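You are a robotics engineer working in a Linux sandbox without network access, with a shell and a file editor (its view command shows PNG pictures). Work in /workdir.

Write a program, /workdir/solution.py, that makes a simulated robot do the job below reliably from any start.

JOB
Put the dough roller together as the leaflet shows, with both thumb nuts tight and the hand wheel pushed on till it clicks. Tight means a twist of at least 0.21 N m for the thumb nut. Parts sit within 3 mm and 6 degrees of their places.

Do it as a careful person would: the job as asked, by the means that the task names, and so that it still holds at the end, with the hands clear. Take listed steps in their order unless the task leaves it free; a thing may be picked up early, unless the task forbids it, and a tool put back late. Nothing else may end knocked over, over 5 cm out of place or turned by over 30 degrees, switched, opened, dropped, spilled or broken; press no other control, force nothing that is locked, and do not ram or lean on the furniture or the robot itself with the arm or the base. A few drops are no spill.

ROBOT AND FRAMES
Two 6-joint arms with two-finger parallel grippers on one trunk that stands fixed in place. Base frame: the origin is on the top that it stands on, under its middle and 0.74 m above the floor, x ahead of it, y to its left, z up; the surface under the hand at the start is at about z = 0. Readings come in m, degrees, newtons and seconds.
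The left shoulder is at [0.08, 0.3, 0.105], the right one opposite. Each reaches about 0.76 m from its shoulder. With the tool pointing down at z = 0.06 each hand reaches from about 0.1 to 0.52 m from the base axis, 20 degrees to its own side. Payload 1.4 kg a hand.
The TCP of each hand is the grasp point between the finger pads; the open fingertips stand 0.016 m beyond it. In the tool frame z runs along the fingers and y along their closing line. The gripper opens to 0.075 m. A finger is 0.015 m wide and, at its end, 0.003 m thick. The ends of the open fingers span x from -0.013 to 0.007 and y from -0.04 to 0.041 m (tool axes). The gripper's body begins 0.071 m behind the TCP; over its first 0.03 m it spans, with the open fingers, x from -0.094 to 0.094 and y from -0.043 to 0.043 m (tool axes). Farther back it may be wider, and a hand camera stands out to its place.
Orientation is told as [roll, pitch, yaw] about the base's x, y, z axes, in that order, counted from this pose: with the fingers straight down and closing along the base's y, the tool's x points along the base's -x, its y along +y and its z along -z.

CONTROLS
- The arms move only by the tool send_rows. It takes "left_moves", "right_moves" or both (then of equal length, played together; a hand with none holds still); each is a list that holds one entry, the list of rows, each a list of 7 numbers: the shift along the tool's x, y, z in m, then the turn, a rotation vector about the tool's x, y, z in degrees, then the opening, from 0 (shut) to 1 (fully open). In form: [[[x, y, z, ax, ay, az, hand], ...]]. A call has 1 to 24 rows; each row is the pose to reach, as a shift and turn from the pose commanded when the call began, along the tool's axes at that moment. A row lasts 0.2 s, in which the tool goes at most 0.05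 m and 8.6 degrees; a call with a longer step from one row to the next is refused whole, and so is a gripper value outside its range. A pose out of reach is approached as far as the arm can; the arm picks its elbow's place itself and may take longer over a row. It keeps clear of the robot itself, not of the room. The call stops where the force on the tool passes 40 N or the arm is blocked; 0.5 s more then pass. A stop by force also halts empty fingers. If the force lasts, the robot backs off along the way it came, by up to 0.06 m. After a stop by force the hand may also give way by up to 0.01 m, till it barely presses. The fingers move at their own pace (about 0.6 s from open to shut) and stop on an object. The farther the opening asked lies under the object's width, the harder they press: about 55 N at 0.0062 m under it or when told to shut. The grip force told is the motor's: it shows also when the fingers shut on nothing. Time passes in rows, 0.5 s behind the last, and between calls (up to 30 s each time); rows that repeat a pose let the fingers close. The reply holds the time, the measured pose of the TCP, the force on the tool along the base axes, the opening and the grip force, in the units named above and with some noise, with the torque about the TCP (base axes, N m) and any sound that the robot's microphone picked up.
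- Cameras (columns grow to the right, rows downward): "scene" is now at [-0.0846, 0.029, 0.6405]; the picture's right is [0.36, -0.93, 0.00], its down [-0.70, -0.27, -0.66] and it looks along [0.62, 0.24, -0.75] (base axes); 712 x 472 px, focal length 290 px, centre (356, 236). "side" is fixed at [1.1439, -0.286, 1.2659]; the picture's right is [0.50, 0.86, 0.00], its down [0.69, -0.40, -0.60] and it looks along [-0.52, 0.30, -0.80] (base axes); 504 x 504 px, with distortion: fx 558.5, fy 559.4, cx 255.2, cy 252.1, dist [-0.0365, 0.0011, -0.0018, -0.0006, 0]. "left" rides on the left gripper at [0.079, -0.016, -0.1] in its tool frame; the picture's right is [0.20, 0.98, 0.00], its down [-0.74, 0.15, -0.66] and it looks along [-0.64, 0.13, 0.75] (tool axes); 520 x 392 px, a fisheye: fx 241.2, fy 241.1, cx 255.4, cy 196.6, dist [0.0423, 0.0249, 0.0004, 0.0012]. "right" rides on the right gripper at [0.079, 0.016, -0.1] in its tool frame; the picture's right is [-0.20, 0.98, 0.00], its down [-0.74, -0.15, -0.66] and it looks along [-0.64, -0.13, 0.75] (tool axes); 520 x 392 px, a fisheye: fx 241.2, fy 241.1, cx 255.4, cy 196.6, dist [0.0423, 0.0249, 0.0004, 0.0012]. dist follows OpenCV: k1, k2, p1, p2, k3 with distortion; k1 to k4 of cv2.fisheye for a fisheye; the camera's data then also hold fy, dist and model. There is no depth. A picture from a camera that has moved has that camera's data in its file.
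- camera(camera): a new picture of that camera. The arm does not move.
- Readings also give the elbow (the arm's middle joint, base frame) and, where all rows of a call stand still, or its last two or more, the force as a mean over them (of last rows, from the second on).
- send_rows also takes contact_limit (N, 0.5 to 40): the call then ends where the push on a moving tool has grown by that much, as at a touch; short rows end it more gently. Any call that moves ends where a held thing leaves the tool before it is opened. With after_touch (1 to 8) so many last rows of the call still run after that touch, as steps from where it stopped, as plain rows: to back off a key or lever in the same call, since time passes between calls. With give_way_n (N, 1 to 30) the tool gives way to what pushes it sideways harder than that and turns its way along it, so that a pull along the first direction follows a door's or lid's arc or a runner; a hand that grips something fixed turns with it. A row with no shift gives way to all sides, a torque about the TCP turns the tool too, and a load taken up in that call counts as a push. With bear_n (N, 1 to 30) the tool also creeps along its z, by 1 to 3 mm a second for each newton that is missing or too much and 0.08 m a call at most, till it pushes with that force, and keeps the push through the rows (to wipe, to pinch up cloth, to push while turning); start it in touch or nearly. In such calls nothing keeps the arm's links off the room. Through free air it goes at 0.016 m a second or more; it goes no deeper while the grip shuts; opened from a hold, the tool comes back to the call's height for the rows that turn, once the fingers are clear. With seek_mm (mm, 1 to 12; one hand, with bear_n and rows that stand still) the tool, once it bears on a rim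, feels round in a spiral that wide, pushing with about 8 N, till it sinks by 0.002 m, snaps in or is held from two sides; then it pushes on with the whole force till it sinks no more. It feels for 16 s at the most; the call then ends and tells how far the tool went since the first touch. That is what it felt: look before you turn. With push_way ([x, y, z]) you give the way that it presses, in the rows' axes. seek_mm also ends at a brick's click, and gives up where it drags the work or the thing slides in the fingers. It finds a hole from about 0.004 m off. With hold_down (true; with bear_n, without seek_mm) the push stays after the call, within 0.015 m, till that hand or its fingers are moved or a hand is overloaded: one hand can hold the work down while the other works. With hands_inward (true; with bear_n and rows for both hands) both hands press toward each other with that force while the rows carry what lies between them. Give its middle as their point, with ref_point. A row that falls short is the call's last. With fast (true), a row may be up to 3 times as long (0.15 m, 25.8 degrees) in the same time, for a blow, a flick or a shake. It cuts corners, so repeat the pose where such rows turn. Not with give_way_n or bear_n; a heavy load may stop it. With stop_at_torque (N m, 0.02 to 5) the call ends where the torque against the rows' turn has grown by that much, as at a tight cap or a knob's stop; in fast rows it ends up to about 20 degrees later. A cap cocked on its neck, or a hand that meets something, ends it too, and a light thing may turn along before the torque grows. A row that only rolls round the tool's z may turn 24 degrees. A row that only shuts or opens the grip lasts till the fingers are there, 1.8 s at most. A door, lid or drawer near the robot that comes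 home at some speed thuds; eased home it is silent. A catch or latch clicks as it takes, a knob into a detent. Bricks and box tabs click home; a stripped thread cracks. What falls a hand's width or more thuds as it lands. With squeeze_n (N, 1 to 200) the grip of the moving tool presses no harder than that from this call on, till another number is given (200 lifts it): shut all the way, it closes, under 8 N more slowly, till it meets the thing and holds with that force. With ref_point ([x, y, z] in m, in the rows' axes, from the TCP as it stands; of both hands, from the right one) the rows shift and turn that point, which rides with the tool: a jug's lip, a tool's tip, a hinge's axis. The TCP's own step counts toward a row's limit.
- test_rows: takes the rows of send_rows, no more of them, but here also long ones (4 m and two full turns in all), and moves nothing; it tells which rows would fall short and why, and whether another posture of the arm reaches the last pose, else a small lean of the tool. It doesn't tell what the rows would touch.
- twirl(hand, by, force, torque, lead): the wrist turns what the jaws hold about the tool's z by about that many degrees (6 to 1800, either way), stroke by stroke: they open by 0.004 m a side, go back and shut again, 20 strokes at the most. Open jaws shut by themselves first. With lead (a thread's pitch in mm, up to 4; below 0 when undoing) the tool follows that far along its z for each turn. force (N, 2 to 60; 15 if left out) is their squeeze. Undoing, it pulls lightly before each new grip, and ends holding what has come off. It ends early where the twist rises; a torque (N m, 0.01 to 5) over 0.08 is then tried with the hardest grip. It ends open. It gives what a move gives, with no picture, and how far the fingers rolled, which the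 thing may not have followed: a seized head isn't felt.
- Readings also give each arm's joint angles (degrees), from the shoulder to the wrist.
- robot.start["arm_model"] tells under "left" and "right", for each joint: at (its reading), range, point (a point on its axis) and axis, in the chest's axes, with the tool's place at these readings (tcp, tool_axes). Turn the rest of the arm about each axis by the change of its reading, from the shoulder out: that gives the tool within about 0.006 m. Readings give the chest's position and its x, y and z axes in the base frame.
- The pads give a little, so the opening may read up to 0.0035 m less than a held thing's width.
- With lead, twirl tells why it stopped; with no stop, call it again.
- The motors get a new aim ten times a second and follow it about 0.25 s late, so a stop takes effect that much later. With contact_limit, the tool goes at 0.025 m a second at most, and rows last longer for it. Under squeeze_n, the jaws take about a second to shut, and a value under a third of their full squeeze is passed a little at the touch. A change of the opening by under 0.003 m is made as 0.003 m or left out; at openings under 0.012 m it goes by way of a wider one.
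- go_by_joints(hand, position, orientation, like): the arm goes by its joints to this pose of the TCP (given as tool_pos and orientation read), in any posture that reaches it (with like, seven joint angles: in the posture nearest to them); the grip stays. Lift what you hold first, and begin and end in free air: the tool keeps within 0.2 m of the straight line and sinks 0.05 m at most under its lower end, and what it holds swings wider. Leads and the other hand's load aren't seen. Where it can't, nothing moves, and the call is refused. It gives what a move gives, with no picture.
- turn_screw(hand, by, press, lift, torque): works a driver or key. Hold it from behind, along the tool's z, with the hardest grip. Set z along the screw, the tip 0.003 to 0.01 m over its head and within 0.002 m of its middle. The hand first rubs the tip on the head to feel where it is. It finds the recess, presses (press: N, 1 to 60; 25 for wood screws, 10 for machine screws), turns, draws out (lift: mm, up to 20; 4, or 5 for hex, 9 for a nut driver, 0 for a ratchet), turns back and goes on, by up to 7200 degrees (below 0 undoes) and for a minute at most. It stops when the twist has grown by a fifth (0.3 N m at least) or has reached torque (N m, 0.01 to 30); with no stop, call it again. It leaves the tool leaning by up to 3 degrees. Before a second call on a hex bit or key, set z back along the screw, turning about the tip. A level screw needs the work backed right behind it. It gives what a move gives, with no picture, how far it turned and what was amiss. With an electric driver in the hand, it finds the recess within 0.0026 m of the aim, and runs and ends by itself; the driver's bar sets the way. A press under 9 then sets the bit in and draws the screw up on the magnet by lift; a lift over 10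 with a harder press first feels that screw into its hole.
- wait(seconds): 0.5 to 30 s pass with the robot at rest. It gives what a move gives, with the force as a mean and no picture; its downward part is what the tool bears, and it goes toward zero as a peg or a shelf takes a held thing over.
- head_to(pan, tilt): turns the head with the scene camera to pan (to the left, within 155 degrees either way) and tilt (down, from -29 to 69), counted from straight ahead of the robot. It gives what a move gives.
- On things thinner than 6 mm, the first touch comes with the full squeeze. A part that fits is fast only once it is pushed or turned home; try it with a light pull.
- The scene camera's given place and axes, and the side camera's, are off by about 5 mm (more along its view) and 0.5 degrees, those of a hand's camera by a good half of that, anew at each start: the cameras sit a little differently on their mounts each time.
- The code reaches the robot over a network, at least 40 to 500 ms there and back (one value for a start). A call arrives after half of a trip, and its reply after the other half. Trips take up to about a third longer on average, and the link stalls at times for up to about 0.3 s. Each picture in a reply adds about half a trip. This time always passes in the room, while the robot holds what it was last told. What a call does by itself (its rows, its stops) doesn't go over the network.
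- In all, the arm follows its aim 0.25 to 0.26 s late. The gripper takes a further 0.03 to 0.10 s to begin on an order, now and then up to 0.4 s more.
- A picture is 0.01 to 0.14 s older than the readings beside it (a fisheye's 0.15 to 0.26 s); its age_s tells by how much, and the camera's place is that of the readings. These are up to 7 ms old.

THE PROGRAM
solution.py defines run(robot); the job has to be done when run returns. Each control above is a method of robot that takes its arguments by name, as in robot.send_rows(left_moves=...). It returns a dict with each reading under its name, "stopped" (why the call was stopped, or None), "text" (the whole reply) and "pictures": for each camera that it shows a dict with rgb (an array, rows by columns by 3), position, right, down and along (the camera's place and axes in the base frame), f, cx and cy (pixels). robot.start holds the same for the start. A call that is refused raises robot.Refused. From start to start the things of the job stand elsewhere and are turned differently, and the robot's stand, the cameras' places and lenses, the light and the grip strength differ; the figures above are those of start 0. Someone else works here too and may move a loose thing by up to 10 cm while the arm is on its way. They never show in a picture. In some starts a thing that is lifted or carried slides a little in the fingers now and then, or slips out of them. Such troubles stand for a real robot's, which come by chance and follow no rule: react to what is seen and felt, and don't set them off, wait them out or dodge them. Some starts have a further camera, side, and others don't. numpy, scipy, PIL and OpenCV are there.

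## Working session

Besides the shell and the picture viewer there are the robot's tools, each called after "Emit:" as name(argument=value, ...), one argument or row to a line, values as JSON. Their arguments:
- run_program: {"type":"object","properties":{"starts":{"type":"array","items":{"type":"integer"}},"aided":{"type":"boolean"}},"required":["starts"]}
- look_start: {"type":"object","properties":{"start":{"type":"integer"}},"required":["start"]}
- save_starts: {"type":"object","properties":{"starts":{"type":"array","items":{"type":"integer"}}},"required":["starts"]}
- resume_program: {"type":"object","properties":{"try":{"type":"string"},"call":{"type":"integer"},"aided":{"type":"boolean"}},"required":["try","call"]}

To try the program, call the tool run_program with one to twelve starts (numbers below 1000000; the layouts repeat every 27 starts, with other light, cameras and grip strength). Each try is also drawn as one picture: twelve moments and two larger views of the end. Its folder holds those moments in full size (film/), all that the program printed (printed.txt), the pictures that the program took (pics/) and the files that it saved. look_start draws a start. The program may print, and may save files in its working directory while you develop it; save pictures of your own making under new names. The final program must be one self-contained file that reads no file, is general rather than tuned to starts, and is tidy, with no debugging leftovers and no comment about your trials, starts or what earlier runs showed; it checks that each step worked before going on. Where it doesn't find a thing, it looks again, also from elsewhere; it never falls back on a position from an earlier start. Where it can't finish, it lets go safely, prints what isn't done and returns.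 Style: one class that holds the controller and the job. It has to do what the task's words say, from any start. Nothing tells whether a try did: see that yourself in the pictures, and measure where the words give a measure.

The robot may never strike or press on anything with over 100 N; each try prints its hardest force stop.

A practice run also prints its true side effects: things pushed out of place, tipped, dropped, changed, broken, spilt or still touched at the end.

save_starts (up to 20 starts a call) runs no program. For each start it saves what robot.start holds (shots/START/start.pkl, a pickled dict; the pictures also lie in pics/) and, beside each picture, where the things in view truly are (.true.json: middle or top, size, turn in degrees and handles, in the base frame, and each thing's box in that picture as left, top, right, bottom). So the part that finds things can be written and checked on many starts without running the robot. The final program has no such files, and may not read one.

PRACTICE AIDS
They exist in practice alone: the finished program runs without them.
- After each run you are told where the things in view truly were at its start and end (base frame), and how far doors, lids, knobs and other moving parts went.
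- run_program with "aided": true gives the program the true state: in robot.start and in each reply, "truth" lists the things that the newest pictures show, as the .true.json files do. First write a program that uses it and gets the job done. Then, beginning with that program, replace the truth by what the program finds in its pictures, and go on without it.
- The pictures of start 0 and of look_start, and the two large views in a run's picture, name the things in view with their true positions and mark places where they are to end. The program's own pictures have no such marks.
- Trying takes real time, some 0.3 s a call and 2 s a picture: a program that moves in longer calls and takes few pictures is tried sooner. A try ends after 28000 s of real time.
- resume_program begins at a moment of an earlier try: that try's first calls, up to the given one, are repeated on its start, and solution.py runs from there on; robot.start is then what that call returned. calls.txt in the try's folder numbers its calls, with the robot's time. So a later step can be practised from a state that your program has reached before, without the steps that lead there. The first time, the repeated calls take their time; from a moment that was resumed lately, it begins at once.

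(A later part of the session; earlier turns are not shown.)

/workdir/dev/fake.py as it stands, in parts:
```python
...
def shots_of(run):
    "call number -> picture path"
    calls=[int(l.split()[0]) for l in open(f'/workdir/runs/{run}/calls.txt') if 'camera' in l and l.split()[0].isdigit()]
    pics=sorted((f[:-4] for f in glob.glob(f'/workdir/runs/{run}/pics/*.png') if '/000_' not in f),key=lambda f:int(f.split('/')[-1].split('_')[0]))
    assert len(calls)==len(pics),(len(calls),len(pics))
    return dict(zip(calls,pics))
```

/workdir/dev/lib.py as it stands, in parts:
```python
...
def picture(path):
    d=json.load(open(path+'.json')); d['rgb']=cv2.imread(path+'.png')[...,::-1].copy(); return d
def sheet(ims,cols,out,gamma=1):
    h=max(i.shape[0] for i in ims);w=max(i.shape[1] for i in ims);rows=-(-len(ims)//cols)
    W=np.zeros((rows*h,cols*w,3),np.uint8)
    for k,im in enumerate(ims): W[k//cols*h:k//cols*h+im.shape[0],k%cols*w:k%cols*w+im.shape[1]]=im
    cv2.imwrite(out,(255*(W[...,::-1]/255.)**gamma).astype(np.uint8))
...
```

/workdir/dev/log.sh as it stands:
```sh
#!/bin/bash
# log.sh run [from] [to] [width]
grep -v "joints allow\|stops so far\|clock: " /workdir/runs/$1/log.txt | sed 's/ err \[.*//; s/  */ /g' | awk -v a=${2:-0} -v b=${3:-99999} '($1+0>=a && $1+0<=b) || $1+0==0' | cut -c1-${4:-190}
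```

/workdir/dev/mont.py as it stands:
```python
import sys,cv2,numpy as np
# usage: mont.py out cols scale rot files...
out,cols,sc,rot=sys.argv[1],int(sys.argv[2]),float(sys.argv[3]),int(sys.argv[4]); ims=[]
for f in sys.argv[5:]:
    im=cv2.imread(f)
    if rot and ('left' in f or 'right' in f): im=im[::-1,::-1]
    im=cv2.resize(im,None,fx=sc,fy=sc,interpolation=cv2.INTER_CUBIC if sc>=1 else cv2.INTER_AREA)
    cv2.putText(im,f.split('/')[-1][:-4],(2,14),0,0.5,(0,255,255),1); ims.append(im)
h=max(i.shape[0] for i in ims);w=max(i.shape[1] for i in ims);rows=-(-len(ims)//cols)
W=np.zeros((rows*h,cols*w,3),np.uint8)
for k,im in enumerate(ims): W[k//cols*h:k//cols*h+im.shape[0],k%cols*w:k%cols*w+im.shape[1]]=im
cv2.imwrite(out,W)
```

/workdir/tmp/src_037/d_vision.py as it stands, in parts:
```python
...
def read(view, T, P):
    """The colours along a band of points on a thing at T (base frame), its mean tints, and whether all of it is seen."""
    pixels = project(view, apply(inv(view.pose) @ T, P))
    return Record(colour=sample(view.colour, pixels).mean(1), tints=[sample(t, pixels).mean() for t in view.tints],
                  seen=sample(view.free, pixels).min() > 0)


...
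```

Emit:
run_program(
  starts=[107,134,100,96,89,115,94,98,91,106,104,87],
)

```text
start 107: the program ran to its end; ended at 1873 s after 758 calls; force stops 0; side effects: none; picture: runs/037_start107/film.png
truly, at the start (base frame, m): 
truly, at the end (base frame, m): bronze bush middle [0.359, 0.195, 0.06], turned -104.0 degrees; bronze bush middle [0.359, 0.194, 0.127], turned -104.0 degrees; gap block middle [0.359, 0.194, 0.094], turned -104.0 degrees; bronze bush middle [0.303, -0.03, 0.06], turned -104.0 degrees; bronze bush middle [0.304, -0.03, 0.127], turned -103.0 degrees; gap block middle [0.304, -0.029, 0.094], turned -104.0 degrees; long roller middle [0.33, 0.078, 0.069], turned -14.0 degrees; short roller middle [0.333, 0.088, 0.116], turned -14.0 degrees; top bridge middle [0.332, 0.083, 0.149], turned 76.0 degrees; feed board middle [0.265, 0.099, 0.084], turned 76.0 degrees; feed board middle [0.397, 0.066, 0.084], turned 76.0 degrees; thumb nut middle [0.331, -0.036, 0.155], turned 95.0 degrees; thumb nut middle [0.386, 0.187, 0.155], turned 37.0 degrees; hand wheel middle [0.294, -0.071, 0.069], turned -14.0 degrees; roller rest middle [0.324, 0.366, 0.011], turned -87.0 degrees; flour tin middle [0.447, -0.472, 0.091], turned -104.0 degrees
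 424 STOPPED send_rows stopped in row 20 (left hand): the held thing left the tool; the commanded pose is now the measured one
 450 tighten 0.55
 607 tighten 0.52
 738 PUSH wheel [   0. -156.   70.]
 752 TEXT send_rows heard: snap

start 134: the program ran to its end; ended at 1974 s after 758 calls; force stops 0; side effects: none; picture: runs/037_start134/film.png
truly, at the start (base frame, m): 
truly, at the end (base frame, m): bronze bush middle [0.359, 0.195, 0.06], turned -104.0 degrees; bronze bush middle [0.359, 0.194, 0.127], turned -104.0 degrees; gap block middle [0.359, 0.194, 0.094], turned -104.0 degrees; bronze bush middle [0.303, -0.03, 0.06], turned -104.0 degrees; bronze bush middle [0.304, -0.029, 0.127], turned -105.0 degrees; gap block middle [0.304, -0.03, 0.094], turned -104.0 degrees; long roller middle [0.33, 0.078, 0.069], turned -14.0 degrees; short roller middle [0.333, 0.089, 0.116], turned -14.0 degrees; top bridge middle [0.332, 0.082, 0.149], turned 76.0 degrees; feed board middle [0.264, 0.099, 0.084], turned 76.0 degrees; feed board middle [0.398, 0.065, 0.084], turned 76.0 degrees; thumb nut middle [0.331, -0.036, 0.155], turned 57.0 degrees; thumb nut middle [0.386, 0.187, 0.155], turned 31.0 degrees; hand wheel middle [0.294, -0.071, 0.069], turned -14.0 degrees; roller rest middle [0.324, 0.367, 0.011], turned -87.0 degrees; flour tin middle [0.447, -0.472, 0.091], turned -104.0 degrees
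 227 HUNT cap [ 181.65 -184.93    0.  ]
 442 STOPPED send_rows stopped in row 21 (left hand): the held thing left the tool; the commanded pose is now the measured one
 460 tighten 0.45999999999999996
 594 STOPPED send_rows stopped in row 21 (right hand): the held thing left the tool; the commanded pose is now the measured one
 612 tighten 0.48
 733 PUSH wheel [   0. -156.   70.]
 752 TEXT send_rows heard: snap

start 100: the program ran to its end; ended at 2873 s after 1124 calls; force stops 2, the hardest at 40 N; side effects: none; picture: runs/037_start100/film.png
truly, at the start (base frame, m): 
truly, at the end (base frame, m): bronze bush middle [0.327, 0.02, 0.06], turned -134.0 degrees; bronze bush middle [0.487, 0.186, 0.127], turned -134.0 degrees; gap block middle [0.487, 0.186, 0.094], turned -134.0 degrees; bronze bush middle [0.486, 0.186, 0.06], turned -134.0 degrees; bronze bush middle [0.326, 0.02, 0.127], turned 46.0 degrees; gap block middle [0.326, 0.02, 0.094], turned 46.0 degrees; long roller middle [0.404, 0.1, 0.069], turned -44.0 degrees; short roller middle [0.411, 0.108, 0.116], turned -44.0 degrees; top bridge middle [0.407, 0.103, 0.149], turned 46.0 degrees; feed board middle [0.357, 0.15, 0.084], turned 46.0 degrees; feed board middle [0.455, 0.056, 0.084], turned 46.0 degrees; thumb nut middle [0.347, 0.001, 0.155], turned 30.0 degrees; thumb nut middle [0.506, 0.166, 0.155], turned -106.0 degrees; hand wheel middle [0.297, -0.01, 0.069], turned -44.0 degrees; flour tin middle [0.23, -0.435, 0.091], turned -134.0 degrees; semolina tin middle [0.412, -0.582, 0.091], turned 46.0 degrees
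  48 STOPPED send_rows stopped in row 1 (left hand): the force on the tool passed its limit at 40 N (the readings are from after the stop); the commanded pose is now the measured one
  52 HUNT bearing [ 29.57 141.03  -0.07]
 162 STOPPED send_rows stopped in row 7 (left hand): the force on the tool passed its limit at 40 N (the readings are from after the stop); the commanded pose is now the measured one
 393 HUNT cap [ 107.91 -183.19   -0.25]
 472 HUNT bridge [622.92 447.01  -0.58]
 804 tighten 0.73
 979 tighten 0.5
 998 STOPPED send_rows stopped in row 24 (right hand): the arm was blocked; the commanded pose is now the measured one
1061 HUNT wheel [ 190.14 -118.93   52.  ]
1104 PUSH wheel [   0. -156.   70.]
1118 TEXT send_rows heard: snap

start 96: the program ran to its end; ended at 1843 s after 738 calls; force stops 1, the hardest at 40 N; side effects: none; picture: runs/037_start96/film.png
truly, at the start (base frame, m): 
truly, at the end (base frame, m): bronze bush middle [0.452, 0.319, 0.06], turned -94.0 degrees; bronze bush middle [0.452, 0.319, 0.127], turned -94.0 degrees; gap block middle [0.452, 0.319, 0.094], turned -94.0 degrees; bronze bush middle [0.436, 0.088, 0.06], turned -94.0 degrees; bronze bush middle [0.436, 0.089, 0.127], turned -94.0 degrees; gap block middle [0.436, 0.089, 0.094], turned 87.0 degrees; long roller middle [0.444, 0.2, 0.069], turned -4.0 degrees; short roller middle [0.444, 0.21, 0.116], turned -4.0 degrees; top bridge middle [0.444, 0.204, 0.149], turned -94.0 degrees; feed board middle [0.513, 0.199, 0.084], turned -94.0 degrees; feed board middle [0.376, 0.208, 0.084], turned -94.0 degrees; thumb nut middle [0.464, 0.087, 0.155], turned 126.0 degrees; thumb nut middle [0.48, 0.316, 0.155], turned 113.0 degrees; hand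 wheel middle [0.434, 0.046, 0.069], turned -4.0 degrees; roller rest middle [0.399, 0.478, 0.011], turned -91.0 degrees
 430 tighten 0.67
 600 tighten 0.54
 635 STOPPED send_rows stopped in row 4 (left hand): the force on the tool passed its limit at 40 N (the readings are from after the stop); the commanded pose is now the measured one
 716 PUSH wheel [   0. -156.   70.]
 732 TEXT send_rows heard: snap

start 89: the program ran to its end; ended at 1673 s after 774 calls; force stops 0; side effects: none; picture: runs/037_start89/film.png
truly, at the start (base frame, m): 
truly, at the end (base frame, m): bronze bush middle [0.453, 0.201, 0.06], turned -97.0 degrees; bronze bush middle [0.452, 0.201, 0.127], turned 83.0 degrees; gap block middle [0.424, -0.027, 0.094], turned -97.0 degrees; bronze bush middle [0.424, -0.028, 0.06], turned 83.0 degrees; bronze bush middle [0.424, -0.027, 0.127], turned -97.0 degrees; gap block middle [0.452, 0.201, 0.094], turned -97.0 degrees; long roller middle [0.438, 0.083, 0.069], turned -7.0 degrees; short roller middle [0.439, 0.093, 0.116], turned -7.0 degrees; top bridge middle [0.439, 0.086, 0.149], turned -97.0 degrees; feed board middle [0.506, 0.078, 0.084], turned 83.0 degrees; feed board middle [0.371, 0.095, 0.084], turned -97.0 degrees; thumb nut middle [0.481, 0.197, 0.155], turned -43.0 degrees; thumb nut middle [0.452, -0.031, 0.155], turned 104.0 degrees; hand wheel middle [0.42, -0.07, 0.069], turned -7.0 degrees; roller rest middle [0.383, 0.421, 0.011], turned -80.0 degrees
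 470 tighten 0.55
 633 tighten 0.53
 751 PUSH wheel [   0. -156.   70.]
 768 TEXT send_rows heard: snap

start 115: the program ran to its end; ended at 1881 s after 757 calls; force stops 0; side effects: none; picture: runs/037_start115/film.png
truly, at the start (base frame, m): 
truly, at the end (base frame, m): bronze bush middle [0.452, 0.212, 0.06], turned 83.0 degrees; bronze bush middle [0.452, 0.211, 0.127], turned -97.0 degrees; gap block middle [0.452, 0.212, 0.094], turned 83.0 degrees; bronze bush middle [0.425, -0.017, 0.06], turned -97.0 degrees; bronze bush middle [0.424, -0.017, 0.127], turned -97.0 degrees; gap block middle [0.424, -0.017, 0.094], turned -97.0 degrees; long roller middle [0.438, 0.093, 0.069], turned -7.0 degrees; short roller middle [0.438, 0.101, 0.116], turned -7.0 degrees; top bridge middle [0.439, 0.097, 0.149], turned -97.0 degrees; feed board middle [0.505, 0.089, 0.084], turned -97.0 degrees; feed board middle [0.371, 0.104, 0.084], turned -97.0 degrees; thumb nut middle [0.48, 0.208, 0.155], turned -135.0 degrees; thumb nut middle [0.453, -0.021, 0.155], turned -120.0 degrees; hand wheel middle [0.42, -0.06, 0.069], turned -7.0 degrees; roller rest middle [0.385, 0.367, 0.011], turned -83.0 degrees
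 442 tighten 0.52
 612 tighten 0.55
 731 PUSH wheel [   0. -156.   70.]
 751 TEXT send_rows heard: snap

start 94: the program ran to its end; ended at 1905 s after 862 calls; force stops 0; side effects: none; picture: runs/037_start94/film.png
truly, at the start (base frame, m): 
truly, at the end (base frame, m): bronze bush middle [0.454, 0.189, 0.127], turned -102.0 degrees; gap block middle [0.454, 0.189, 0.094], turned 78.0 degrees; gap block middle [0.404, -0.036, 0.094], turned 77.0 degrees; long roller middle [0.427, 0.073, 0.069], turned -12.0 degrees; short roller middle [0.431, 0.083, 0.116], turned -13.0 degrees; top bridge middle [0.429, 0.076, 0.149], turned -102.0 degrees; feed board middle [0.495, 0.062, 0.084], turned 78.0 degrees; feed board middle [0.362, 0.091, 0.084], turned -103.0 degrees; thumb nut middle [0.432, -0.042, 0.155], turned 35.0 degrees; thumb nut middle [0.481, 0.182, 0.155], turned 37.0 degrees; hand wheel middle [0.395, -0.078, 0.069], turned -12.0 degrees; roller rest middle [0.433, 0.369, 0.011], turned -95.0 degrees
 128 HUNT block [241.16  60.25  -0.22]
 328 STOPPED send_rows stopped in row 7 (left hand): the held thing left the tool; the commanded pose is now the measured one
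 330 LOST nut w 0.0 at [ 320.15 -296.3    66.43]
 331 HUNT nut [ 325.18 -304.27   44.19]
 436 STOPPED send_rows stopped in row 23 (left hand): the held thing left the tool; the commanded pose is now the measured one
 444 STOPPED send_rows stopped in row 10 (left hand): the held thing left the tool; the commanded pose is now the measured one
 452 STOPPED send_rows stopped in row 10 (left hand): the held thing left the tool; the commanded pose is now the measured one
 460 STOPPED send_rows stopped in row 4 (left hand): the held thing left the tool; the commanded pose is now the measured one
 468 STOPPED send_rows stopped in row 15 (left hand): the held thing left the tool; the commanded pose is now the measured one
 476 STOPPED send_rows stopped in row 15 (left hand): the held thing left the tool; the commanded pose is now the measured one
 484 STOPPED send_rows stopped in row 14 (left hand): the held thing left the tool; the commanded pose is now the measured one
 492 STOPPED send_rows stopped in row 10 (left hand): the held thing left the tool; the commanded pose is now the measured one
 500 STOPPED send_rows stopped in row 13 (left hand): the held thing left the tool; the commanded pose is now the measured one
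 508 STOPPED send_rows stopped in row 19 (left hand): the held thing left the tool; the commanded pose is now the measured one
 540 STOPPED send_rows stopped in row 16 (left hand): the held thing left the tool; the commanded pose is now the measured one
 566 tighten 0.55
 745 tighten 0.49
 839 PUSH wheel [   0. -156.   70.]
 856 TEXT send_rows heard: snap

start 98: the program ran to its end; ended at 1988 s after 794 calls; force stops 0; side effects: none; picture: runs/037_start98/film.png
truly, at the start (base frame, m): 
truly, at the end (base frame, m): bronze bush middle [0.435, 0.182, 0.06], turned 81.0 degrees; gap block middle [0.435, 0.183, 0.094], turned 81.0 degrees; bronze bush middle [0.435, 0.183, 0.127], turned 81.0 degrees; gap block middle [0.4, -0.046, 0.094], turned 81.0 degrees; long roller middle [0.417, 0.064, 0.069], turned -9.0 degrees; short roller middle [0.419, 0.075, 0.116], turned -9.0 degrees; top bridge middle [0.417, 0.068, 0.149], turned 81.0 degrees; feed board middle [0.351, 0.079, 0.084], turned -99.0 degrees; feed board middle [0.485, 0.057, 0.084], turned 81.0 degrees; thumb nut middle [0.463, 0.178, 0.155], turned 7.0 degrees; thumb nut middle [0.428, -0.05, 0.155], turned 122.0 degrees; hand wheel middle [0.394, -0.088, 0.069], turned -9.0 degrees; roller rest middle [0.363, 0.327, 0.011], turned -94.0 degrees
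 208 HUNT cap [ 278.17 -140.4     0.  ]
 489 tighten 0.48
 684 tighten 0.61
 773 PUSH wheel [   0. -156.   70.]
 788 TEXT send_rows heard: snap

start 91: the program ran to its end; ended at 1700 s after 748 calls; force stops 0; side effects: none; picture: runs/037_start91/film.png
truly, at the start (base frame, m): 
truly, at the end (base frame, m): bronze bush middle [0.42, 0.03, 0.06], turned -87.0 degrees; gap block middle [0.407, 0.261, 0.094], turned -87.0 degrees; bronze bush middle [0.408, 0.261, 0.06], turned 93.0 degrees; bronze bush middle [0.42, 0.031, 0.127], turned -88.0 degrees; gap block middle [0.42, 0.03, 0.094], turned 93.0 degrees; long roller middle [0.414, 0.141, 0.069], turned 3.0 degrees; short roller middle [0.413, 0.151, 0.116], turned 3.0 degrees; top bridge middle [0.414, 0.145, 0.149], turned -87.0 degrees; feed board middle [0.482, 0.149, 0.084], turned -87.0 degrees; feed board middle [0.346, 0.141, 0.084], turned 93.0 degrees; thumb nut middle [0.436, 0.261, 0.155], turned -63.0 degrees; thumb nut middle [0.448, 0.032, 0.155], turned 130.0 degrees; hand wheel middle [0.423, -0.012, 0.069], turned 3.0 degrees; roller rest middle [0.375, 0.4, 0.011], turned -78.0 degrees
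 467 tighten 0.51
 641 tighten 0.49
 726 PUSH wheel [   0. -156.   70.]
 742 TEXT send_rows heard: snap

start 106: the program ran to its end; ended at 2304 s after 996 calls; force stops 0; side effects: none; picture: runs/037_start106/film.png
truly, at the start (base frame, m): 
truly, at the end (base frame, m): bronze bush middle [0.408, 0.233, 0.06], turned 83.0 degrees; bronze bush middle [0.408, 0.232, 0.127], turned -97.0 degrees; gap block middle [0.408, 0.233, 0.094], turned -97.0 degrees; bronze bush middle [0.379, 0.004, 0.06], turned 83.0 degrees; bronze bush middle [0.379, 0.004, 0.127], turned -97.0 degrees; gap block middle [0.379, 0.004, 0.094], turned -97.0 degrees; long roller middle [0.393, 0.114, 0.069], turned -7.0 degrees; short roller middle [0.394, 0.124, 0.116], turned -7.0 degrees; top bridge middle [0.394, 0.119, 0.149], turned -97.0 degrees; feed board middle [0.462, 0.11, 0.084], turned 83.0 degrees; feed board middle [0.326, 0.127, 0.084], turned -97.0 degrees; thumb nut middle [0.408, 0.001, 0.155], turned 78.0 degrees; thumb nut middle [0.436, 0.229, 0.155], turned 5.0 degrees; hand wheel middle [0.374, -0.038, 0.069], turned 173.0 degrees; roller rest middle [0.374, 0.397, 0.011], turned -116.0 degrees
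  43 STOPPED send_rows stopped in row 6 (left hand): the held thing left the tool; the commanded pose is now the measured one
  45 LOST bearing w 0.0 at [204.62  19.15  70.69]
  46 HUNT bearing [204.    16.81  48.03]
 531 tighten 0.55
 725 tighten 0.49
 948 PUSH wheel [  -1.32 -160.83   69.34]
 966 PUSH wheel [   0. -156.   70.]
 991 TEXT send_rows heard: snap

start 104: the program ran to its end; ended at 1947 s after 822 calls; force stops 0; side effects: none; picture: runs/037_start104/film.png
truly, at the start (base frame, m): 
truly, at the end (base frame, m): bronze bush middle [0.397, 0.093, 0.06], turned 85.0 degrees; bronze bush middle [0.414, 0.323, 0.127], turned -94.0 degrees; gap block middle [0.415, 0.323, 0.094], turned -94.0 degrees; bronze bush middle [0.415, 0.323, 0.06], turned 86.0 degrees; bronze bush middle [0.397, 0.093, 0.127], turned -95.0 degrees; gap block middle [0.397, 0.093, 0.094], turned 85.0 degrees; long roller middle [0.405, 0.204, 0.069], turned -5.0 degrees; short roller middle [0.406, 0.214, 0.116], turned -4.0 degrees; top bridge middle [0.406, 0.208, 0.149], turned 85.0 degrees; feed board middle [0.474, 0.202, 0.084], turned 86.0 degrees; feed board middle [0.338, 0.213, 0.084], turned 86.0 degrees; thumb nut middle [0.442, 0.32, 0.155], turned -47.0 degrees; thumb nut middle [0.425, 0.091, 0.155], turned 138.0 degrees; hand wheel middle [0.821, 0.007, 0.041], turned 180.0 degrees; roller rest middle [0.378, 0.476, 0.011], turned -91.0 degrees
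 228 STOPPED send_rows stopped in row 6 (left hand): the held thing left the tool; the commanded pose is now the measured one
 230 LOST cap w 0.0 at [ 303.77 -146.17   81.57]
 231 HUNT cap [ 306.66 -148.85   54.15]
 263 HUNT bridge [378.83 701.07   0.  ]
 268 HUNT bridge [373.42 707.68   0.  ]
 437 tighten 0.67
 605 tighten 0.58
 791 HUNT wheel [462.38 -12.08  52.3 ]
Stopped: the wheel can't be reached. Not done: wheel.

start 87: the program ran to its end; ended at 1765 s after 780 calls; force stops 0; side effects: none; picture: runs/037_start87/film.png
truly, at the start (base frame, m): 
truly, at the end (base frame, m): bronze bush middle [0.426, 0.011, 0.06], turned 85.0 degrees; bronze bush middle [0.444, 0.241, 0.127], turned -95.0 degrees; gap block middle [0.426, 0.011, 0.094], turned -95.0 degrees; bronze bush middle [0.445, 0.241, 0.06], turned -95.0 degrees; bronze bush middle [0.426, 0.011, 0.127], turned -95.0 degrees; gap block middle [0.445, 0.241, 0.094], turned 85.0 degrees; long roller middle [0.436, 0.122, 0.069], turned -5.0 degrees; short roller middle [0.436, 0.132, 0.116], turned -5.0 degrees; top bridge middle [0.436, 0.125, 0.149], turned -95.0 degrees; feed board middle [0.504, 0.12, 0.084], turned -95.0 degrees; feed board middle [0.367, 0.131, 0.084], turned -95.0 degrees; thumb nut middle [0.473, 0.238, 0.155], turned -4.0 degrees; thumb nut middle [0.454, 0.009, 0.155], turned -3.0 degrees; hand wheel middle [0.423, -0.031, 0.069], turned -5.0 degrees; roller rest middle [0.354, 0.389, 0.011], turned -99.0 degrees
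 463 tighten 0.47
 660 tighten 0.63
 758 PUSH wheel [   0. -156.   70.]
 774 TEXT send_rows heard: snap
```

```bash
cd /workdir; dev/log.sh 037_start104 680 800 200 | grep -v "sight .* built" | tail -110
```

```text
 0 sight left frame q 0.76 n 1374 [ 0.38 -0.1 -0.37 -0.01 -0.01 0.04]
 683 put True
 684 inspect plate q [0.95 0.95 0.69] n 270 [-0.24 0.37 -0.54 0.53 -0.6 -0.12]
 684 check True
 684 ===== wheel [ 0. -147. 70.] clock 1561.4 real 2633
 684 chose merit -1.1 reach -0.0 in 0.2 s
 684 pick left wheel at [457.17 -14.06 52. ] yaw 9 merit -1.11 z [ 0.77 0. -0.64] up [0. 0. 1.] stop None
 684 route left 5 to [-51. 29. 81. 43. 40. -47.]
 687 sight left wheel q 0.61 n 194 [-6.29 8.8 0.3 1.31 0.2 7.61]
 687 confirm True wheel True [450.88 -5.27 52.3 ] up [0. 0.02 1. ]
 688 trim False [ 0.56 0.48 -3.03 -0.03 0.39 0.16] -> [ 0.56 0.48 -3.03 -0.03 0.39 0.16]
 689 trim False [ 1.02 1.63 -0.78 0.52 0.08 0.1 ] -> [ 1.02 1.63 -0.78 0.52 0.08 0.1 ]
 691 picked True F [ 2. -4. -1.] w 15.8
 691 put_in
 691 route left 2 to [-59. 7. 136. -18. 48. -24.]
 693 held q 0.69 n 65 [ 0.83 0.3 0.72 0.61 0.77 -1.07]
 695 held q 0.78 n 70 [-1.1 -0.17 1.12 0.77 -0.62 0.32]
 697 trim True [-2.02 2.7 -3.44 0.23 0.68 1.41] -> [ 0.45 0.29 0.43 0.36 -0.04 0.61]
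 698 held q 0.74 n 78 [-0.6 2.47 1.37 -1.94 0.09 -2.53]
 700 trim True [-1.41 -2.57 0.63 2.03 -0.08 -2.2 ] -> [ 0.61 0.39 -0.61 0.08 -0.49 0.07]
 701 held q 0.74 n 105 [-2.13 2.26 -0.92 -1.89 -1.75 -2.1 ]
 702 trim True [ 0.23 -2.33 -2.93 1.58 1.24 -2.38] -> [-0.25 -0.08 1.05 -0.2 1.07 -1. ]
 702 let_down from [ -1.41 -22.86 -1.05 0.2 -1.07 1. ]
 704 held q 0.71 n 66 [ 4.1 -1.45 2.7 1.56 3.46 0.55]
 706 held q 0.65 n 102 [-2.47 -0.06 0.02 0.43 -2.03 0.69]
 706 wiggle from [ -2.86 -11.77 2.87 -1.72 -1.21 -3.47] F [ 1. -4. -1.] w 15.8
 709 held q 0.73 n 77 [ 2.05 -0.36 1.7 0.22 1.92 0.09]
 709 let_down False at [ -1.64 -12.05 -3.3 -0.62 2.55 -1.88] F [-1. -3. -3.] w 15.8
 711 held q 0.70 n 112 [-2.32 0.36 -0.7 -0.17 -1.9 0.02]
 714 trim True [-0.88 -0.04 -0.14 -0.58 1.73 -0.01] -> [ 0.84 -1.67 1.84 -0.48 1.27 -0.43]
 715 held q 0.73 n 127 [ 2.5 0.18 0.41 -0.22 1.87 0.08]
 718 trim True [ 0.65 -2.67 4.47 -0.84 -0.5 -0.86] -> [-0. -0.25 -0.46 -0.08 -0.07 -0.47]
 719 held q 0.73 n 123 [ 0.23 0.04 -0.01 0. 0.17 -0.09]
 719 trim False [-0.08 -0.14 -0.24 -0.07 -0.26 -0.45] -> [-0.08 -0.14 -0.24 -0.07 -0.26 -0.45]
 719 let_down from [ -3.18 -22.69 0.24 0.07 0.26 0.45]
 721 held q 0.67 n 115 [-0.02 0.09 0.08 0.04 -0.12 -0.1 ]
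 721 wiggle from [ -3.28 -11.57 4.06 -1.06 0.23 -0.54] F [ 0. -1. -3.] w 15.8
 724 held q 0.71 n 122 [-0.12 -0.04 -0.09 -0.02 -0.14 0.07]
 726 held q 0.71 n 121 [ 0.03 0.08 -0.06 -0.1 0.04 -0.08]
 726 wiggle from [ -3.69 -11.49 4.71 -2.19 0.28 -2.55] F [-1. -3. -1.] w 15.8
 729 held q 0.72 n 125 [ 0.02 -0.05 -0.05 0.08 -0.06 0.06]
 729 let_down False at [ -1.93 -11.92 3.21 -0.91 -0.11 -1.24] F [ 0. -2. -3.] w 15.8
 731 held q 0.72 n 123 [-0.05 0. 0.06 -0.03 -0.06 -0.01]
 734 trim True [ 2.57 3.48 -0.93 -0.19 0.02 0.01] -> [-0.51 0.83 -2. -0.81 1.22 -0.96]
 735 held q 0.72 n 122 [ 0.02 -0.07 0.15 -0.01 -0. 0.13]
 736 trim True [-0.92 0.89 -2.1 -0.96 1.19 -0.92] -> [ 0.03 0.27 -0.45 -0.75 0.88 -1.15]
 737 held q 0.69 n 119 [ 0.09 -0.07 -0.12 0.01 0.01 0.04]
 737 trim False [-0.1 0.27 -0.43 -0.78 0.86 -1.13] -> [-0.1 0.27 -0.43 -0.78 0.86 -1.13]
 737 let_down from [ 0.03 -23.32 0.43 0.78 -0.86 1.13]
 739 held q 0.72 n 124 [-0.08 0.12 -0.1 0.01 -0.12 -0.14]
 741 held q 0.72 n 122 [-0.04 0.05 0.12 -0.1 0.02 -0.04]
 741 wiggle from [ -1.82 -11.47 4.22 -2.11 0.16 -2.4 ] F [ 1. -3. -2.] w 15.8
 744 held q 0.72 n 124 [-0.14 -0.06 0.01 0.09 -0.14 0.15]
 744 let_down False at [ -0.1 -11.96 1.79 -1.22 -0.16 -1.59] F [ 1. -2. -2.] w 15.8
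 746 held q 0.71 n 124 [ 0.03 -0.02 0.05 0.04 -0.02 0. ]
 748 trim True [-0.22 1.97 3.41 -0.15 0.16 0.2 ] -> [-0.26 -0.42 -0.89 -0.13 0.46 -0.19]
 749 held q 0.72 n 123 [-0.01 0.11 0.03 0.03 -0.03 -0.18]
 752 trim True [-0.55 -0.75 -0.95 -0.09 0.52 -0.2 ] -> [-0.43 -0.76 0.51 0.57 0.18 -0.4 ]
 753 held q 0.73 n 125 [ 0.15 -0.18 -0.12 -0.07 0.1 0.23]
 753 trim False [-0.06 -0.42 0.55 0.32 0.08 -0.36] -> [-0.06 -0.42 0.55 0.32 0.08 -0.36]
 753 let_down from [ -1.6 -22.52 1.05 -0.32 -0.08 0.36]
 755 held q 0.71 n 121 [-0.08 0.15 0.1 -0.03 -0.09 -0.15]
 757 held q 0.74 n 130 [ 0.07 -0.02 -0.09 -0.01 0.01 0. ]
 757 wiggle from [ -1.57 -11.51 2.83 -2.4 0.03 -2.71] F [ 1. -4. -3.] w 15.8
 760 held q 0.70 n 121 [-0.26 0.04 -0.32 0.03 -0.25 -0.05]
 760 let_down False at [ -2.2 -11.66 0.42 -0.94 0.03 -1.31] F [ 0. 0. -2.] w 15.8
 762 held q 0.73 n 127 [ 0.27 -0.09 0.26 -0.01 0.27 0.11]
 764 trim True [-0.6 2.38 1.01 -0.36 -0.27 -0.26] -> [ 0. -0.13 1.07 -0.45 -0.34 -0.93]
 765 held q 0.72 n 134 [ 3.62 -0.09 2.72 0.26 3.1 -0.49]
 766 trim True [-1.81 -0.76 5.41 -0.24 -3.49 -1.08] -> [-0.05 0.13 -0.52 0.11 -3.73 -0.25]
 767 held q 0.74 n 148 [ 0.27 0.08 1.9 -0.07 0.58 0.13]
 769 trim True [-1.96 -0.03 0.45 -0.17 -4.25 -0.24] -> [-0.39 0.45 -0. 0.21 -4.71 0.09]
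 770 held q 0.73 n 141 [-1.09 0.11 -0.54 0.08 -1. -0.22]
 770 trim False [-0.27 0.36 -1.13 0.47 -3.79 0.23] -> [-0.27 0.36 -1.13 0.47 -3.79 0.23]
 770 let_down from [ -1.4 -23.29 -0.47 -0.47 3.79 -0.23]
 772 held q 0.69 n 138 [ 1.36 -0.07 0.44 0.02 1.07 -0.06]
 774 held q 0.73 n 132 [-4.45 0.15 -2.96 -0.25 -3.78 0.51]
 774 wiggle from [ -2.25 -11.4 9.92 -2.85 -3.55 -2.61] F [ 1. -4. -2.] w 15.8
 777 held q 0.72 n 125 [ 0.07 -0.02 -1.12 -0.04 -0.17 -0.03]
 777 let_down False at [ -1.59 -11.69 5.5 -1.33 -0.17 -1.17] F [-0. 0. -3.] w 15.8
 779 put_down
 779 route left 2 to [-53. 34. 74. 53. 45. -55.]
 781 held q 0.70 n 112 [ 0.36 1.17 -1.68 -1.63 0.21 -1.41]
 783 let_go
 786 put False
 786 chose merit -1.2 reach -0.0 in 0.2 s
 786 pick right wheel at [462.38 -12.08 52.3 ] yaw 17 merit -1.25 z [ 0.77 0. -0.64] up [0. 0.02 1. ] stop None
 786 route left 2 to [100. 20. 62. 80. 0. 0.]
 788 route right 2 to [ 43. 9. 110. 13. -19. 14.]
 791 sight right wheel q 0.34 n 64 None
 791 confirm False wheel True [462.38 -12.08 52.3 ] up [0. 0.02 1. ]
 791 picked False F [ 2. 3. -0.] w 32.5
 791 HUNT wheel [462.38 -12.08 52.3 ]
 791 route right 2 to [-100. 20. 62. 80. 0. 0.]
 793 route left 1 to [-62. 28. 66. 61. 36. 108.]
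 796 route left 1 to [100. 20. 62. 80. 0. 0.]
 798 route right 1 to [ 42. 31. 44. 70. -30. -63.]
```

```bash
cd /workdir && for r in runs/037_* runs/033_* runs/032_*; do echo -n "$r "; awk '/===== wheel/{f=1} f' $r/log.txt | grep -E "pick (left|right)|let_down (True|False)" | sed -E 's/ +/ /g; s/ F .*//; s/ at \[.*yaw.*merit/ /; s/up .*//; s/let_down//' | tr '\n' '|' | cut -c1-330; echo; done; python3 dev/mont.py tmp/m.png 3 0.6 0 runs/037_start104/o0719.jpg runs/037_start104/o0721.jpg runs/037_start104/o0729.jpg runs/037_start104/o0744.jpg runs/037_start104/o0774.jpg runs/037_start104/o0781.jpg
```

```text
runs/037_start100 1058 pick left wheel  -4.49 z [ 0. -0.34 -0.94] |1066 pick left wheel  -1.10 z [ 0.77 0. -0.64] |1099  True at [-0.62 -2.06 -0.09 -0.07 -1.82 -0.1 ]|

runs/037_start104  684 pick left wheel  -1.11 z [ 0.77 0. -0.64] | 709  False at [ -1.64 -12.05 -3.3 -0.62 2.55 -1.88]| 729  False at [ -1.93 -11.92 3.21 -0.91 -0.11 -1.24]| 744  False at [ -0.1 -11.96 1.79 -1.22 -0.16 -1.59]| 760  False at [ -2.2 -11.66 0.42 -0.94 0.03 -1.31]| 777  False at [ -1.59 -11.69 5.5 -1.33 -0.17 -1.17]| 786 pick right w

runs/037_start106  809 pick right wheel  -1.10 z [ 0.77 0. -0.64] | 838  False at [ 1.28 -8.86 3.37 -0.01 -1.1 -1.14]| 856  False at [-0.18 -8.61 -2.2 -2.23 -0.11 -0.91]| 870  False at [-0.31 -8.66 -0.19 -1.9 -0.25 -1.09]| 888  False at [ 0.58 -8.75 2.79 -1.26 -1.08 -1.54]| 903  False at [-0.29 -8.76 -0.66 -1.84 -0.37 -1.09]| 912 pick right wheel

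runs/037_start107  703 pick right wheel  -1.64 z [ 0.64 0. -0.77] | 733  True at [ 0.96 -1.26 0.14 -2.69 0.51 1.34]|

runs/037_start115  701 pick right wheel  -1.10 z [ 0.77 0. -0.64] | 726  True at [-0.35 -0.07 -0.03 -0.85 0.03 -0.31]|

runs/037_start134  703 pick right wheel  -1.62 z [ 0.64 0. -0.77] | 728  True at [ 0.62 -0.65 0.21 -0.68 0.26 -0.39]|

runs/037_start87  727 pick right wheel  -1.09 z [ 0.77 0. -0.64] | 753  True at [ 2.06 -1.39 0. -0.97 -0.23 -0.8 ]|

runs/037_start89  727 pick right wheel  -1.09 z [ 0.77 0. -0.64] | 746  True at [ 1.21 -2.07 0.17 -1.2 -0.97 -0.7 ]|

runs/037_start91  706 pick right wheel  -1.11 z [ 0.77 0. -0.64] | 721  True at [ 0.08 -0.86 -0.72 -0.3 0.27 -0.65]|

runs/037_start94  809 pick right wheel  -1.12 z [ 0.77 0. -0.64] | 834  True at [ 1.41 -1.15 0.24 -0.67 -0.48 -0.58]|

runs/037_start96  683 pick right wheel  -1.39 z [ 0.77 0. -0.64] | 711  True at [ 0.91 -0.67 -0.36 -0.91 -0.79 -0.01]|

runs/037_start98  747 pick right wheel  -1.11 z [ 0.77 0. -0.64] | 768  True at [-1. -3.23 0.27 0.17 0.43 0.01]|

runs/033_start60  717 pick right wheel  -1.10 z [ 0.77 0. -0.64] | 741  True at [ 1.05 -0.68 0.25 -0.3 -0.51 -0.69]|

runs/033_start63  947 pick right wheel  -1.22 z [ 0.77 0. -0.64] | 969  True at [ 1.05 -2.89 0.08 -0.81 -0.16 -0.71]|

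runs/033_start64 1036 pick right wheel  -1.10 z [ 0.77 0. -0.64] |1066  False at [ 2.18 -20.6 -0.38 -1.68 -0.31 -1.76]|1082  True at [-1. 0.15 -0.64 -0.81 0.04 -0.7 ]|

runs/033_start65  767 pick left wheel  -1.19 z [ 0.77 0. -0.64] | 790  True at [-0.35 -0.9 0.05 0.03 -0.26 0.32]|

runs/033_start69  723 pick right wheel  -1.40 z [ 0.77 0. -0.64] | 749  True at [ 0.83 -0.11 0.52 -0.85 -0.45 -0.75]|

runs/033_start70  820 pick right wheel  -1.09 z [ 0.77 0. -0.64] | 843  True at [-1.22 -1.7 -2.66 -1.36 1.48 -1.48]|

runs/033_start71  755 pick right wheel  -1.11 z [ 0.77 0. -0.64] | 776  True at [ 1.61 -1.43 -0. -0.94 -0.22 -1.2 ]|

runs/033_start72  700 pick right wheel  -1.10 z [ 0.77 0. -0.64] | 723  True at [ 0.83 -1.13 -1.71 -0.45 0.92 -0.64]|

runs/033_start74  753 pick right wheel  -1.09 z [ 0.77 0. -0.64] | 776  True at [ 1.26 -1.56 0.14 -1.07 0.06 -0.43]|

runs/033_start75  779 pick right wheel  -1.10 z [ 0.77 0. -0.64] | 807  True at [ 1.6 -1.61 -0.34 -2.23 -0.11 1.72]|

runs/033_start76  818 pick right wheel  -1.10 z [ 0.77 0. -0.64] | 849  False at [ 1.6 -5.24 0.28 -0.47 -0.68 -1.95]| 872  True at [ 1.16 -4.39 -0.15 0.25 -0.75 -1.69]|

runs/033_start77  765 pick left wheel  -1.10 z [ 0.77 0. -0.64] | 794  False at [ -4.52 -13.35 1.04 -0.4 -1.21 -1.74]| 815  False at [ -2.32 -13.15 -4.39 -0.5 2.65 -2.83]| 824  False at [ -4.46 -12.78 3.24 -1.13 -1.69 -1.41]| 837  False at [ -1.94 -12.97 2.11 -1.35 0. -1.55]| 848  False at [ -1.84 -12.85 -2.76 -0.88 2.94 -1.14]| 857 pick right w

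runs/032_start54  698 pick left wheel  -1.09 z [ 0.77 0. -0.64] | 722  True at [ 0.72 -1.79 -0.31 -0.72 0.77 -2.1 ]|

runs/032_start55  732 pick right wheel  -1.08 z [ 0.77 0. -0.64] | 761  True at [-0.12 -2.7 -1.6 -0.52 0.75 -1.09]|

runs/032_start56 
runs/032_start57  739 pick right wheel  -1.30 z [ 0.77 0. -0.64] | 769  True at [ 0.6 -1.33 0.05 -0.38 0.12 -0.75]|

runs/032_start58  659 pick right wheel  -1.24 z [ 0.77 0. -0.64] | 681  True at [ 1.61 -0.49 -0.26 -0.45 0.03 -0.72]|

runs/032_start59  676 pick left wheel  -1.09 z [ 0.77 0. -0.64] | 701  True at [ 2.36 -0.1 1.01 -0.41 -1.52 -0.28]|

runs/032_start61  731 pick right wheel  -1.13 z [ 0.77 0. -0.64] | 758  True at [ 0.94 -1.07 -0.34 -0.49 -0.33 -1.05]|

runs/032_start62  781 pick right wheel  -1.12 z [ 0.77 0. -0.64] | 802  True at [ 0.31 -2.99 -0.09 -1.26 -0.06 -1.34]|

runs/032_start66  824 pick left wheel  -1.10 z [ 0.77 0. -0.64] | 851  True at [ 4.24 -0.04 -0.85 -1.41 1.51 0.63]|

runs/032_start67  768 pick right wheel  -1.08 z [ 0.77 0. -0.64] | 791  True at [ 0.74 -2.35 0.05 -1.66 -0.59 -0.5 ]|

runs/032_start68  654 pick left wheel  -1.10 z [ 0.77 0. -0.64] | 681  True at [-0.57 -2.08 -0.29 -1.48 1.01 -0.41]|

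runs/032_start73  845 pick left wheel  -4.49 z [ 0. -0.34 -0.94] | 865  True at [-1.78 -1.1 -1.32 -0.7 1.19 -2.17]|
```

View /workdir/tmp/m.png

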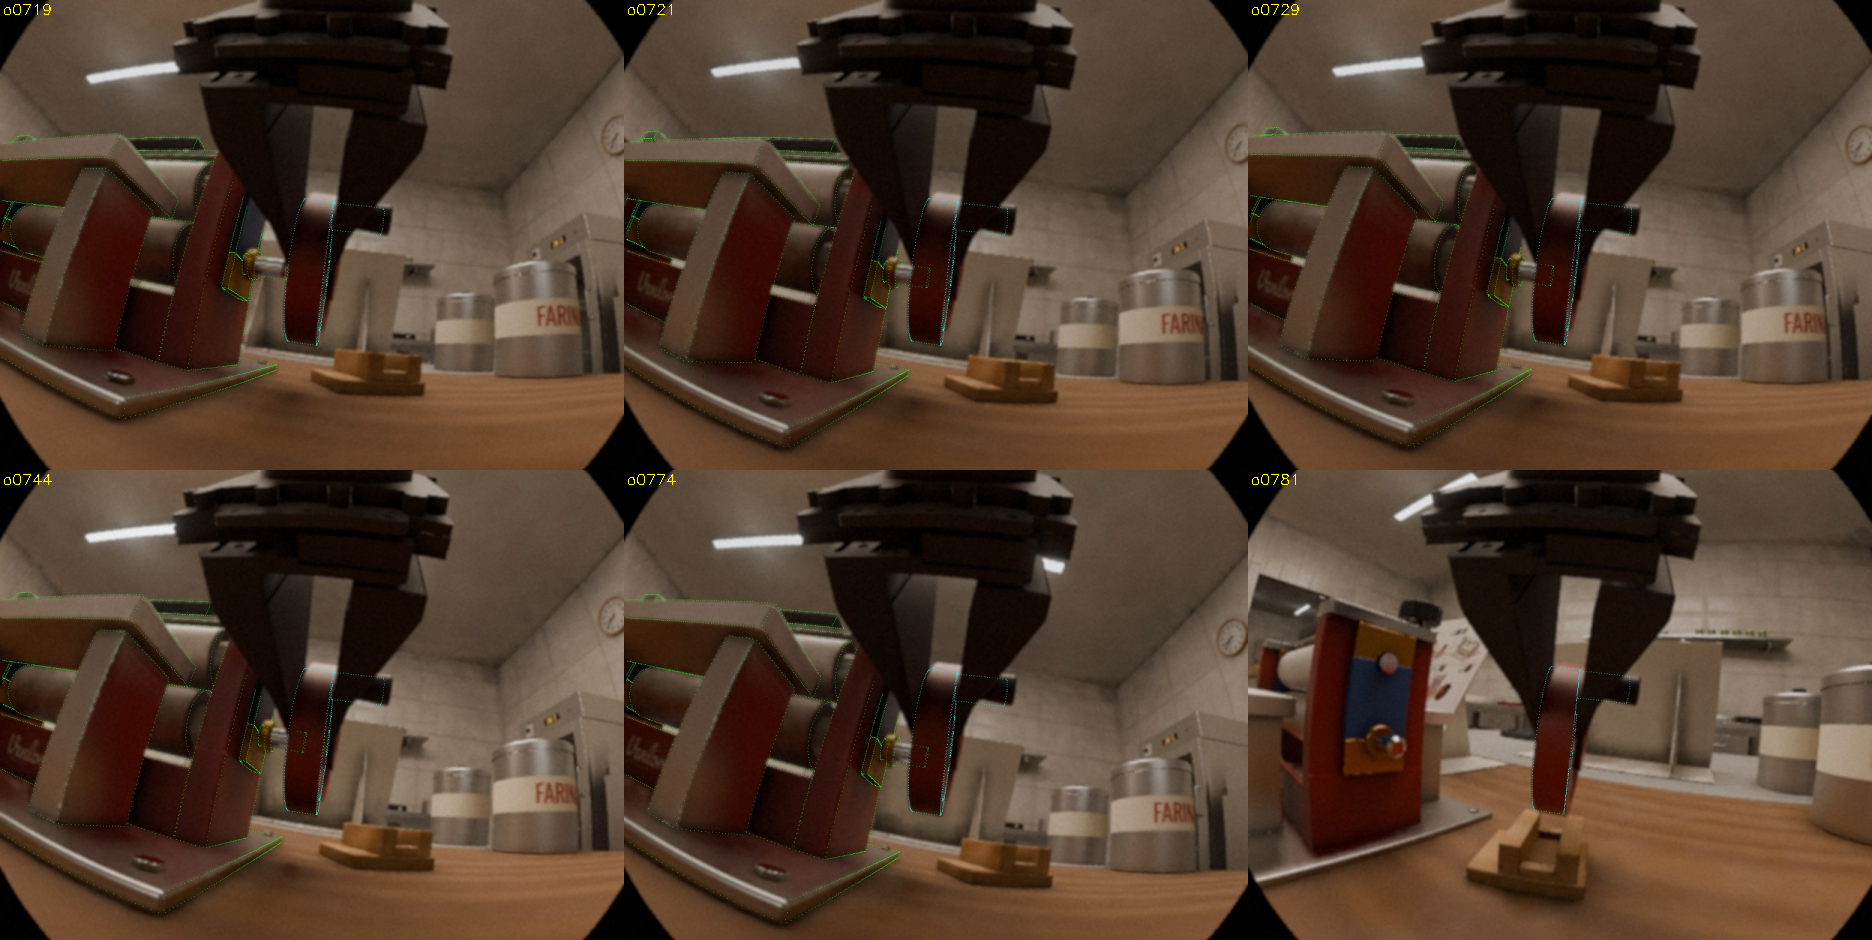

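```bash
cd /workdir && cat > tmp/z4.py <<'E'
exec(open('/workdir/dev/fake.py').read())
ims=[]
for a in sys.argv[1:]:
    run,c,x,y,r=a.split(':');c,x,y,r=map(int,(c,x,y,r))
    im=picture(shots_of(run)[c])['rgb'][::-1,::-1]
    ims.append(cv2.resize(im[y-r:y+r,x-r:x+r],(480,480),interpolation=cv2.INTER_CUBIC))
sheet(ims,3,'tmp/m.png',.6)
E
python3 tmp/z4.py 037_start104:781:115:225:35 037_start104:693:230:225:50 037_start104:719:230:225:45 037_start104:721:230:225:45 037_start104:774:230:225:45 037_start104:781:240:310:70; dev/log.sh 037_start106 809 1000 200 | grep -v "sight .* built\|held q\|trim" | tail -62
```

```text
 849 let_down from [ -4.14 -22.67 -2.24 0.56 0.62 -0.05]
 853 wiggle from [ 1.26 -8.93 -2.8 -1.4 0.17 -1.41] F [ 1. -4. -2.] w 15.5
 856 let_down False at [-0.18 -8.61 -2.2 -2.23 -0.11 -0.91] F [-1. -1. -2.] w 15.5
 863 let_down from [ -1.2 -22.79 0.08 -0.26 -0.52 -0.1 ]
 867 wiggle from [ 1.9 -9.1 -0.16 -2.01 0.02 -1.53] F [-0. -0. -1.] w 15.5
 870 let_down False at [-0.31 -8.66 -0.19 -1.9 -0.25 -1.09] F [ 0. -1. -2.] w 15.5
 881 let_down from [ -2.28 -22.36 -0.43 0. -0.09 0.16]
 885 wiggle from [ 1.72 -9.08 -1.33 -2.16 -0.08 -1.73] F [-1. -4. -3.] w 15.5
 888 let_down False at [ 0.58 -8.75 2.79 -1.26 -1.08 -1.54] F [ 1. -2. -1.] w 15.5
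 896 let_down from [ -3.13 -22.52 -2.2 0.11 -0.24 -0.32]
 900 wiggle from [ 0.1 -8.87 -2.94 -1.89 0.46 -1.27] F [-1. -6. -3.] w 15.5
 903 let_down False at [-0.29 -8.76 -0.66 -1.84 -0.37 -1.09] F [ 2. -2. -3.] w 15.5
 905 put_down
 905 route right 2 to [ 18. -22. 138. 23. -4. 9.]
 909 let_go
 912 put False
 912 chose merit -4.8 reach -0.0 in 0.1 s
 912 pick right wheel at [ 376.11 -202.06 51.25] yaw 10 merit -4.83 z [ 0.31 0.42 -0.85] up [-0. -0.01 1. ] stop None
 912 route right 1 to [ 5. -4. 108. 61. 26. -92.]
 914 sight right wheel q 0.74 n 245 [-1.27 0.92 -0.39 0.38 -0.04 1.69]
 914 confirm True wheel True [ 374.84 -201.14 50.86] up [0. 0. 1.]
 920 picked True F [ 0. 0. -2.] w 16.7
 920 put_in
 920 route right 2 to [ 30. 7. 102. 50. 14. -49.]
 926 let_down from [ -2.86 -22.87 1.51 0.44 -0.11 0.07]
 930 wiggle from [ -1.59 -10.68 -1.09 -2.33 0.45 -1.33] F [-2. -3. -0.] w 16.7
 933 let_down True at [-1.76 -3.26 -0.38 -1.11 0.17 -0.62] F [-1. -1. -3.] w 16.4
 933 let_go
 937 put True
 938 inspect wheel q [0.33 0.52 0.43 0.25] n 192 None
 938 look_at wheel [373.9 -27.63 69.62]
 938 route right 1 to [-100. 20. 62. 80. 0. 0.]
 940 route left 2 to [-62. 36. 54. 65. 14. 62.]
 943 inspect wheel q [0.28 0.48 0.14 0.12] n 164 None
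 943 look_at wheel [373.9 -27.63 69.62]
 943 route left 2 to [100. 20. 62. 80. 0. 0.]
 945 route right 1 to [ 27. 1. 108. 26. 5. 70.]
 948 inspect wheel q [0.12 0.76 0.07 0.03] n 126 [-1.32 -4.83 -0.66 5.23 0.05 -0.05]
 948 PUSH wheel [ -1.32 -160.83 69.34]
 948 route right 2 to [ 4. 39. 136. -82. 80. 93.]
 958 press [0.98 7.94 0. ] moved [-0.2 1.61 0.14 -0. -0.1 -0. ] False
 960 press [ 1.71 13.9 0. ] moved [-0.1 0.3 0.01 0. 0. 0. ] False
 961 look_at wheel [373.76 -29. 69.34]
 961 route right 3 to [-100. 20. 62. 80. 0. 0.]
 963 route left 2 to [-57. 11. 97. 26. -1. 93.]
 966 inspect wheel q [0.92 0.09 0.07 0.12] n 70 [-0.07 0.92 -0.15 0.05 -0.47 -0.28]
 966 check True
 966 PUSH wheel [ 0. -156. 70.]
 966 route left 2 to [100. 20. 62. 80. 0. 0.]
 968 route right 2 to [ 10. 8. 151. -35. 71. -86.]
 979 press [0.98 7.94 0. ] moved [ 0.41 -0.41 0.19 -0.01 -0. 0. ] False
 981 press [ 1.46 11.91 0. ] moved [-0.39 0.1 -0.4 0.03 0.1 0. ] False
 983 press [ 1.95 15.88 0. ] moved [ 0.41 -0.21 0.49 0.02 0.1 0. ] False
 985 press [ 2.44 19.85 0. ] moved [ 0.2 -0. 0.1 -0. -0. 0. ] False
 987 press [ 2.93 23.82 0. ] moved [-0.62 0.3 -0.09 0.08 -0.02 0.05] False
 989 press [ 3.42 27.79 0. ] moved [-1.12 0.2 -0.01 0.05 -0.12 0.14] False
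 991 TEXT send_rows heard: snap
 991 press [ 3.91 31.76 0. ] moved [-0.24 1. 0.34 0.09 -0.02 -0.05] True
 992 route right 2 to [-100. 20. 62. 80. 0. 0.]
 994 route left 1 to [ 75. -15. 95. 82. 0. 0.]
 995 route right 1 to [-75. -15. 95. 82. 0. 0.]
 996 END fitted 14 clock 2303.5 real 4304
```

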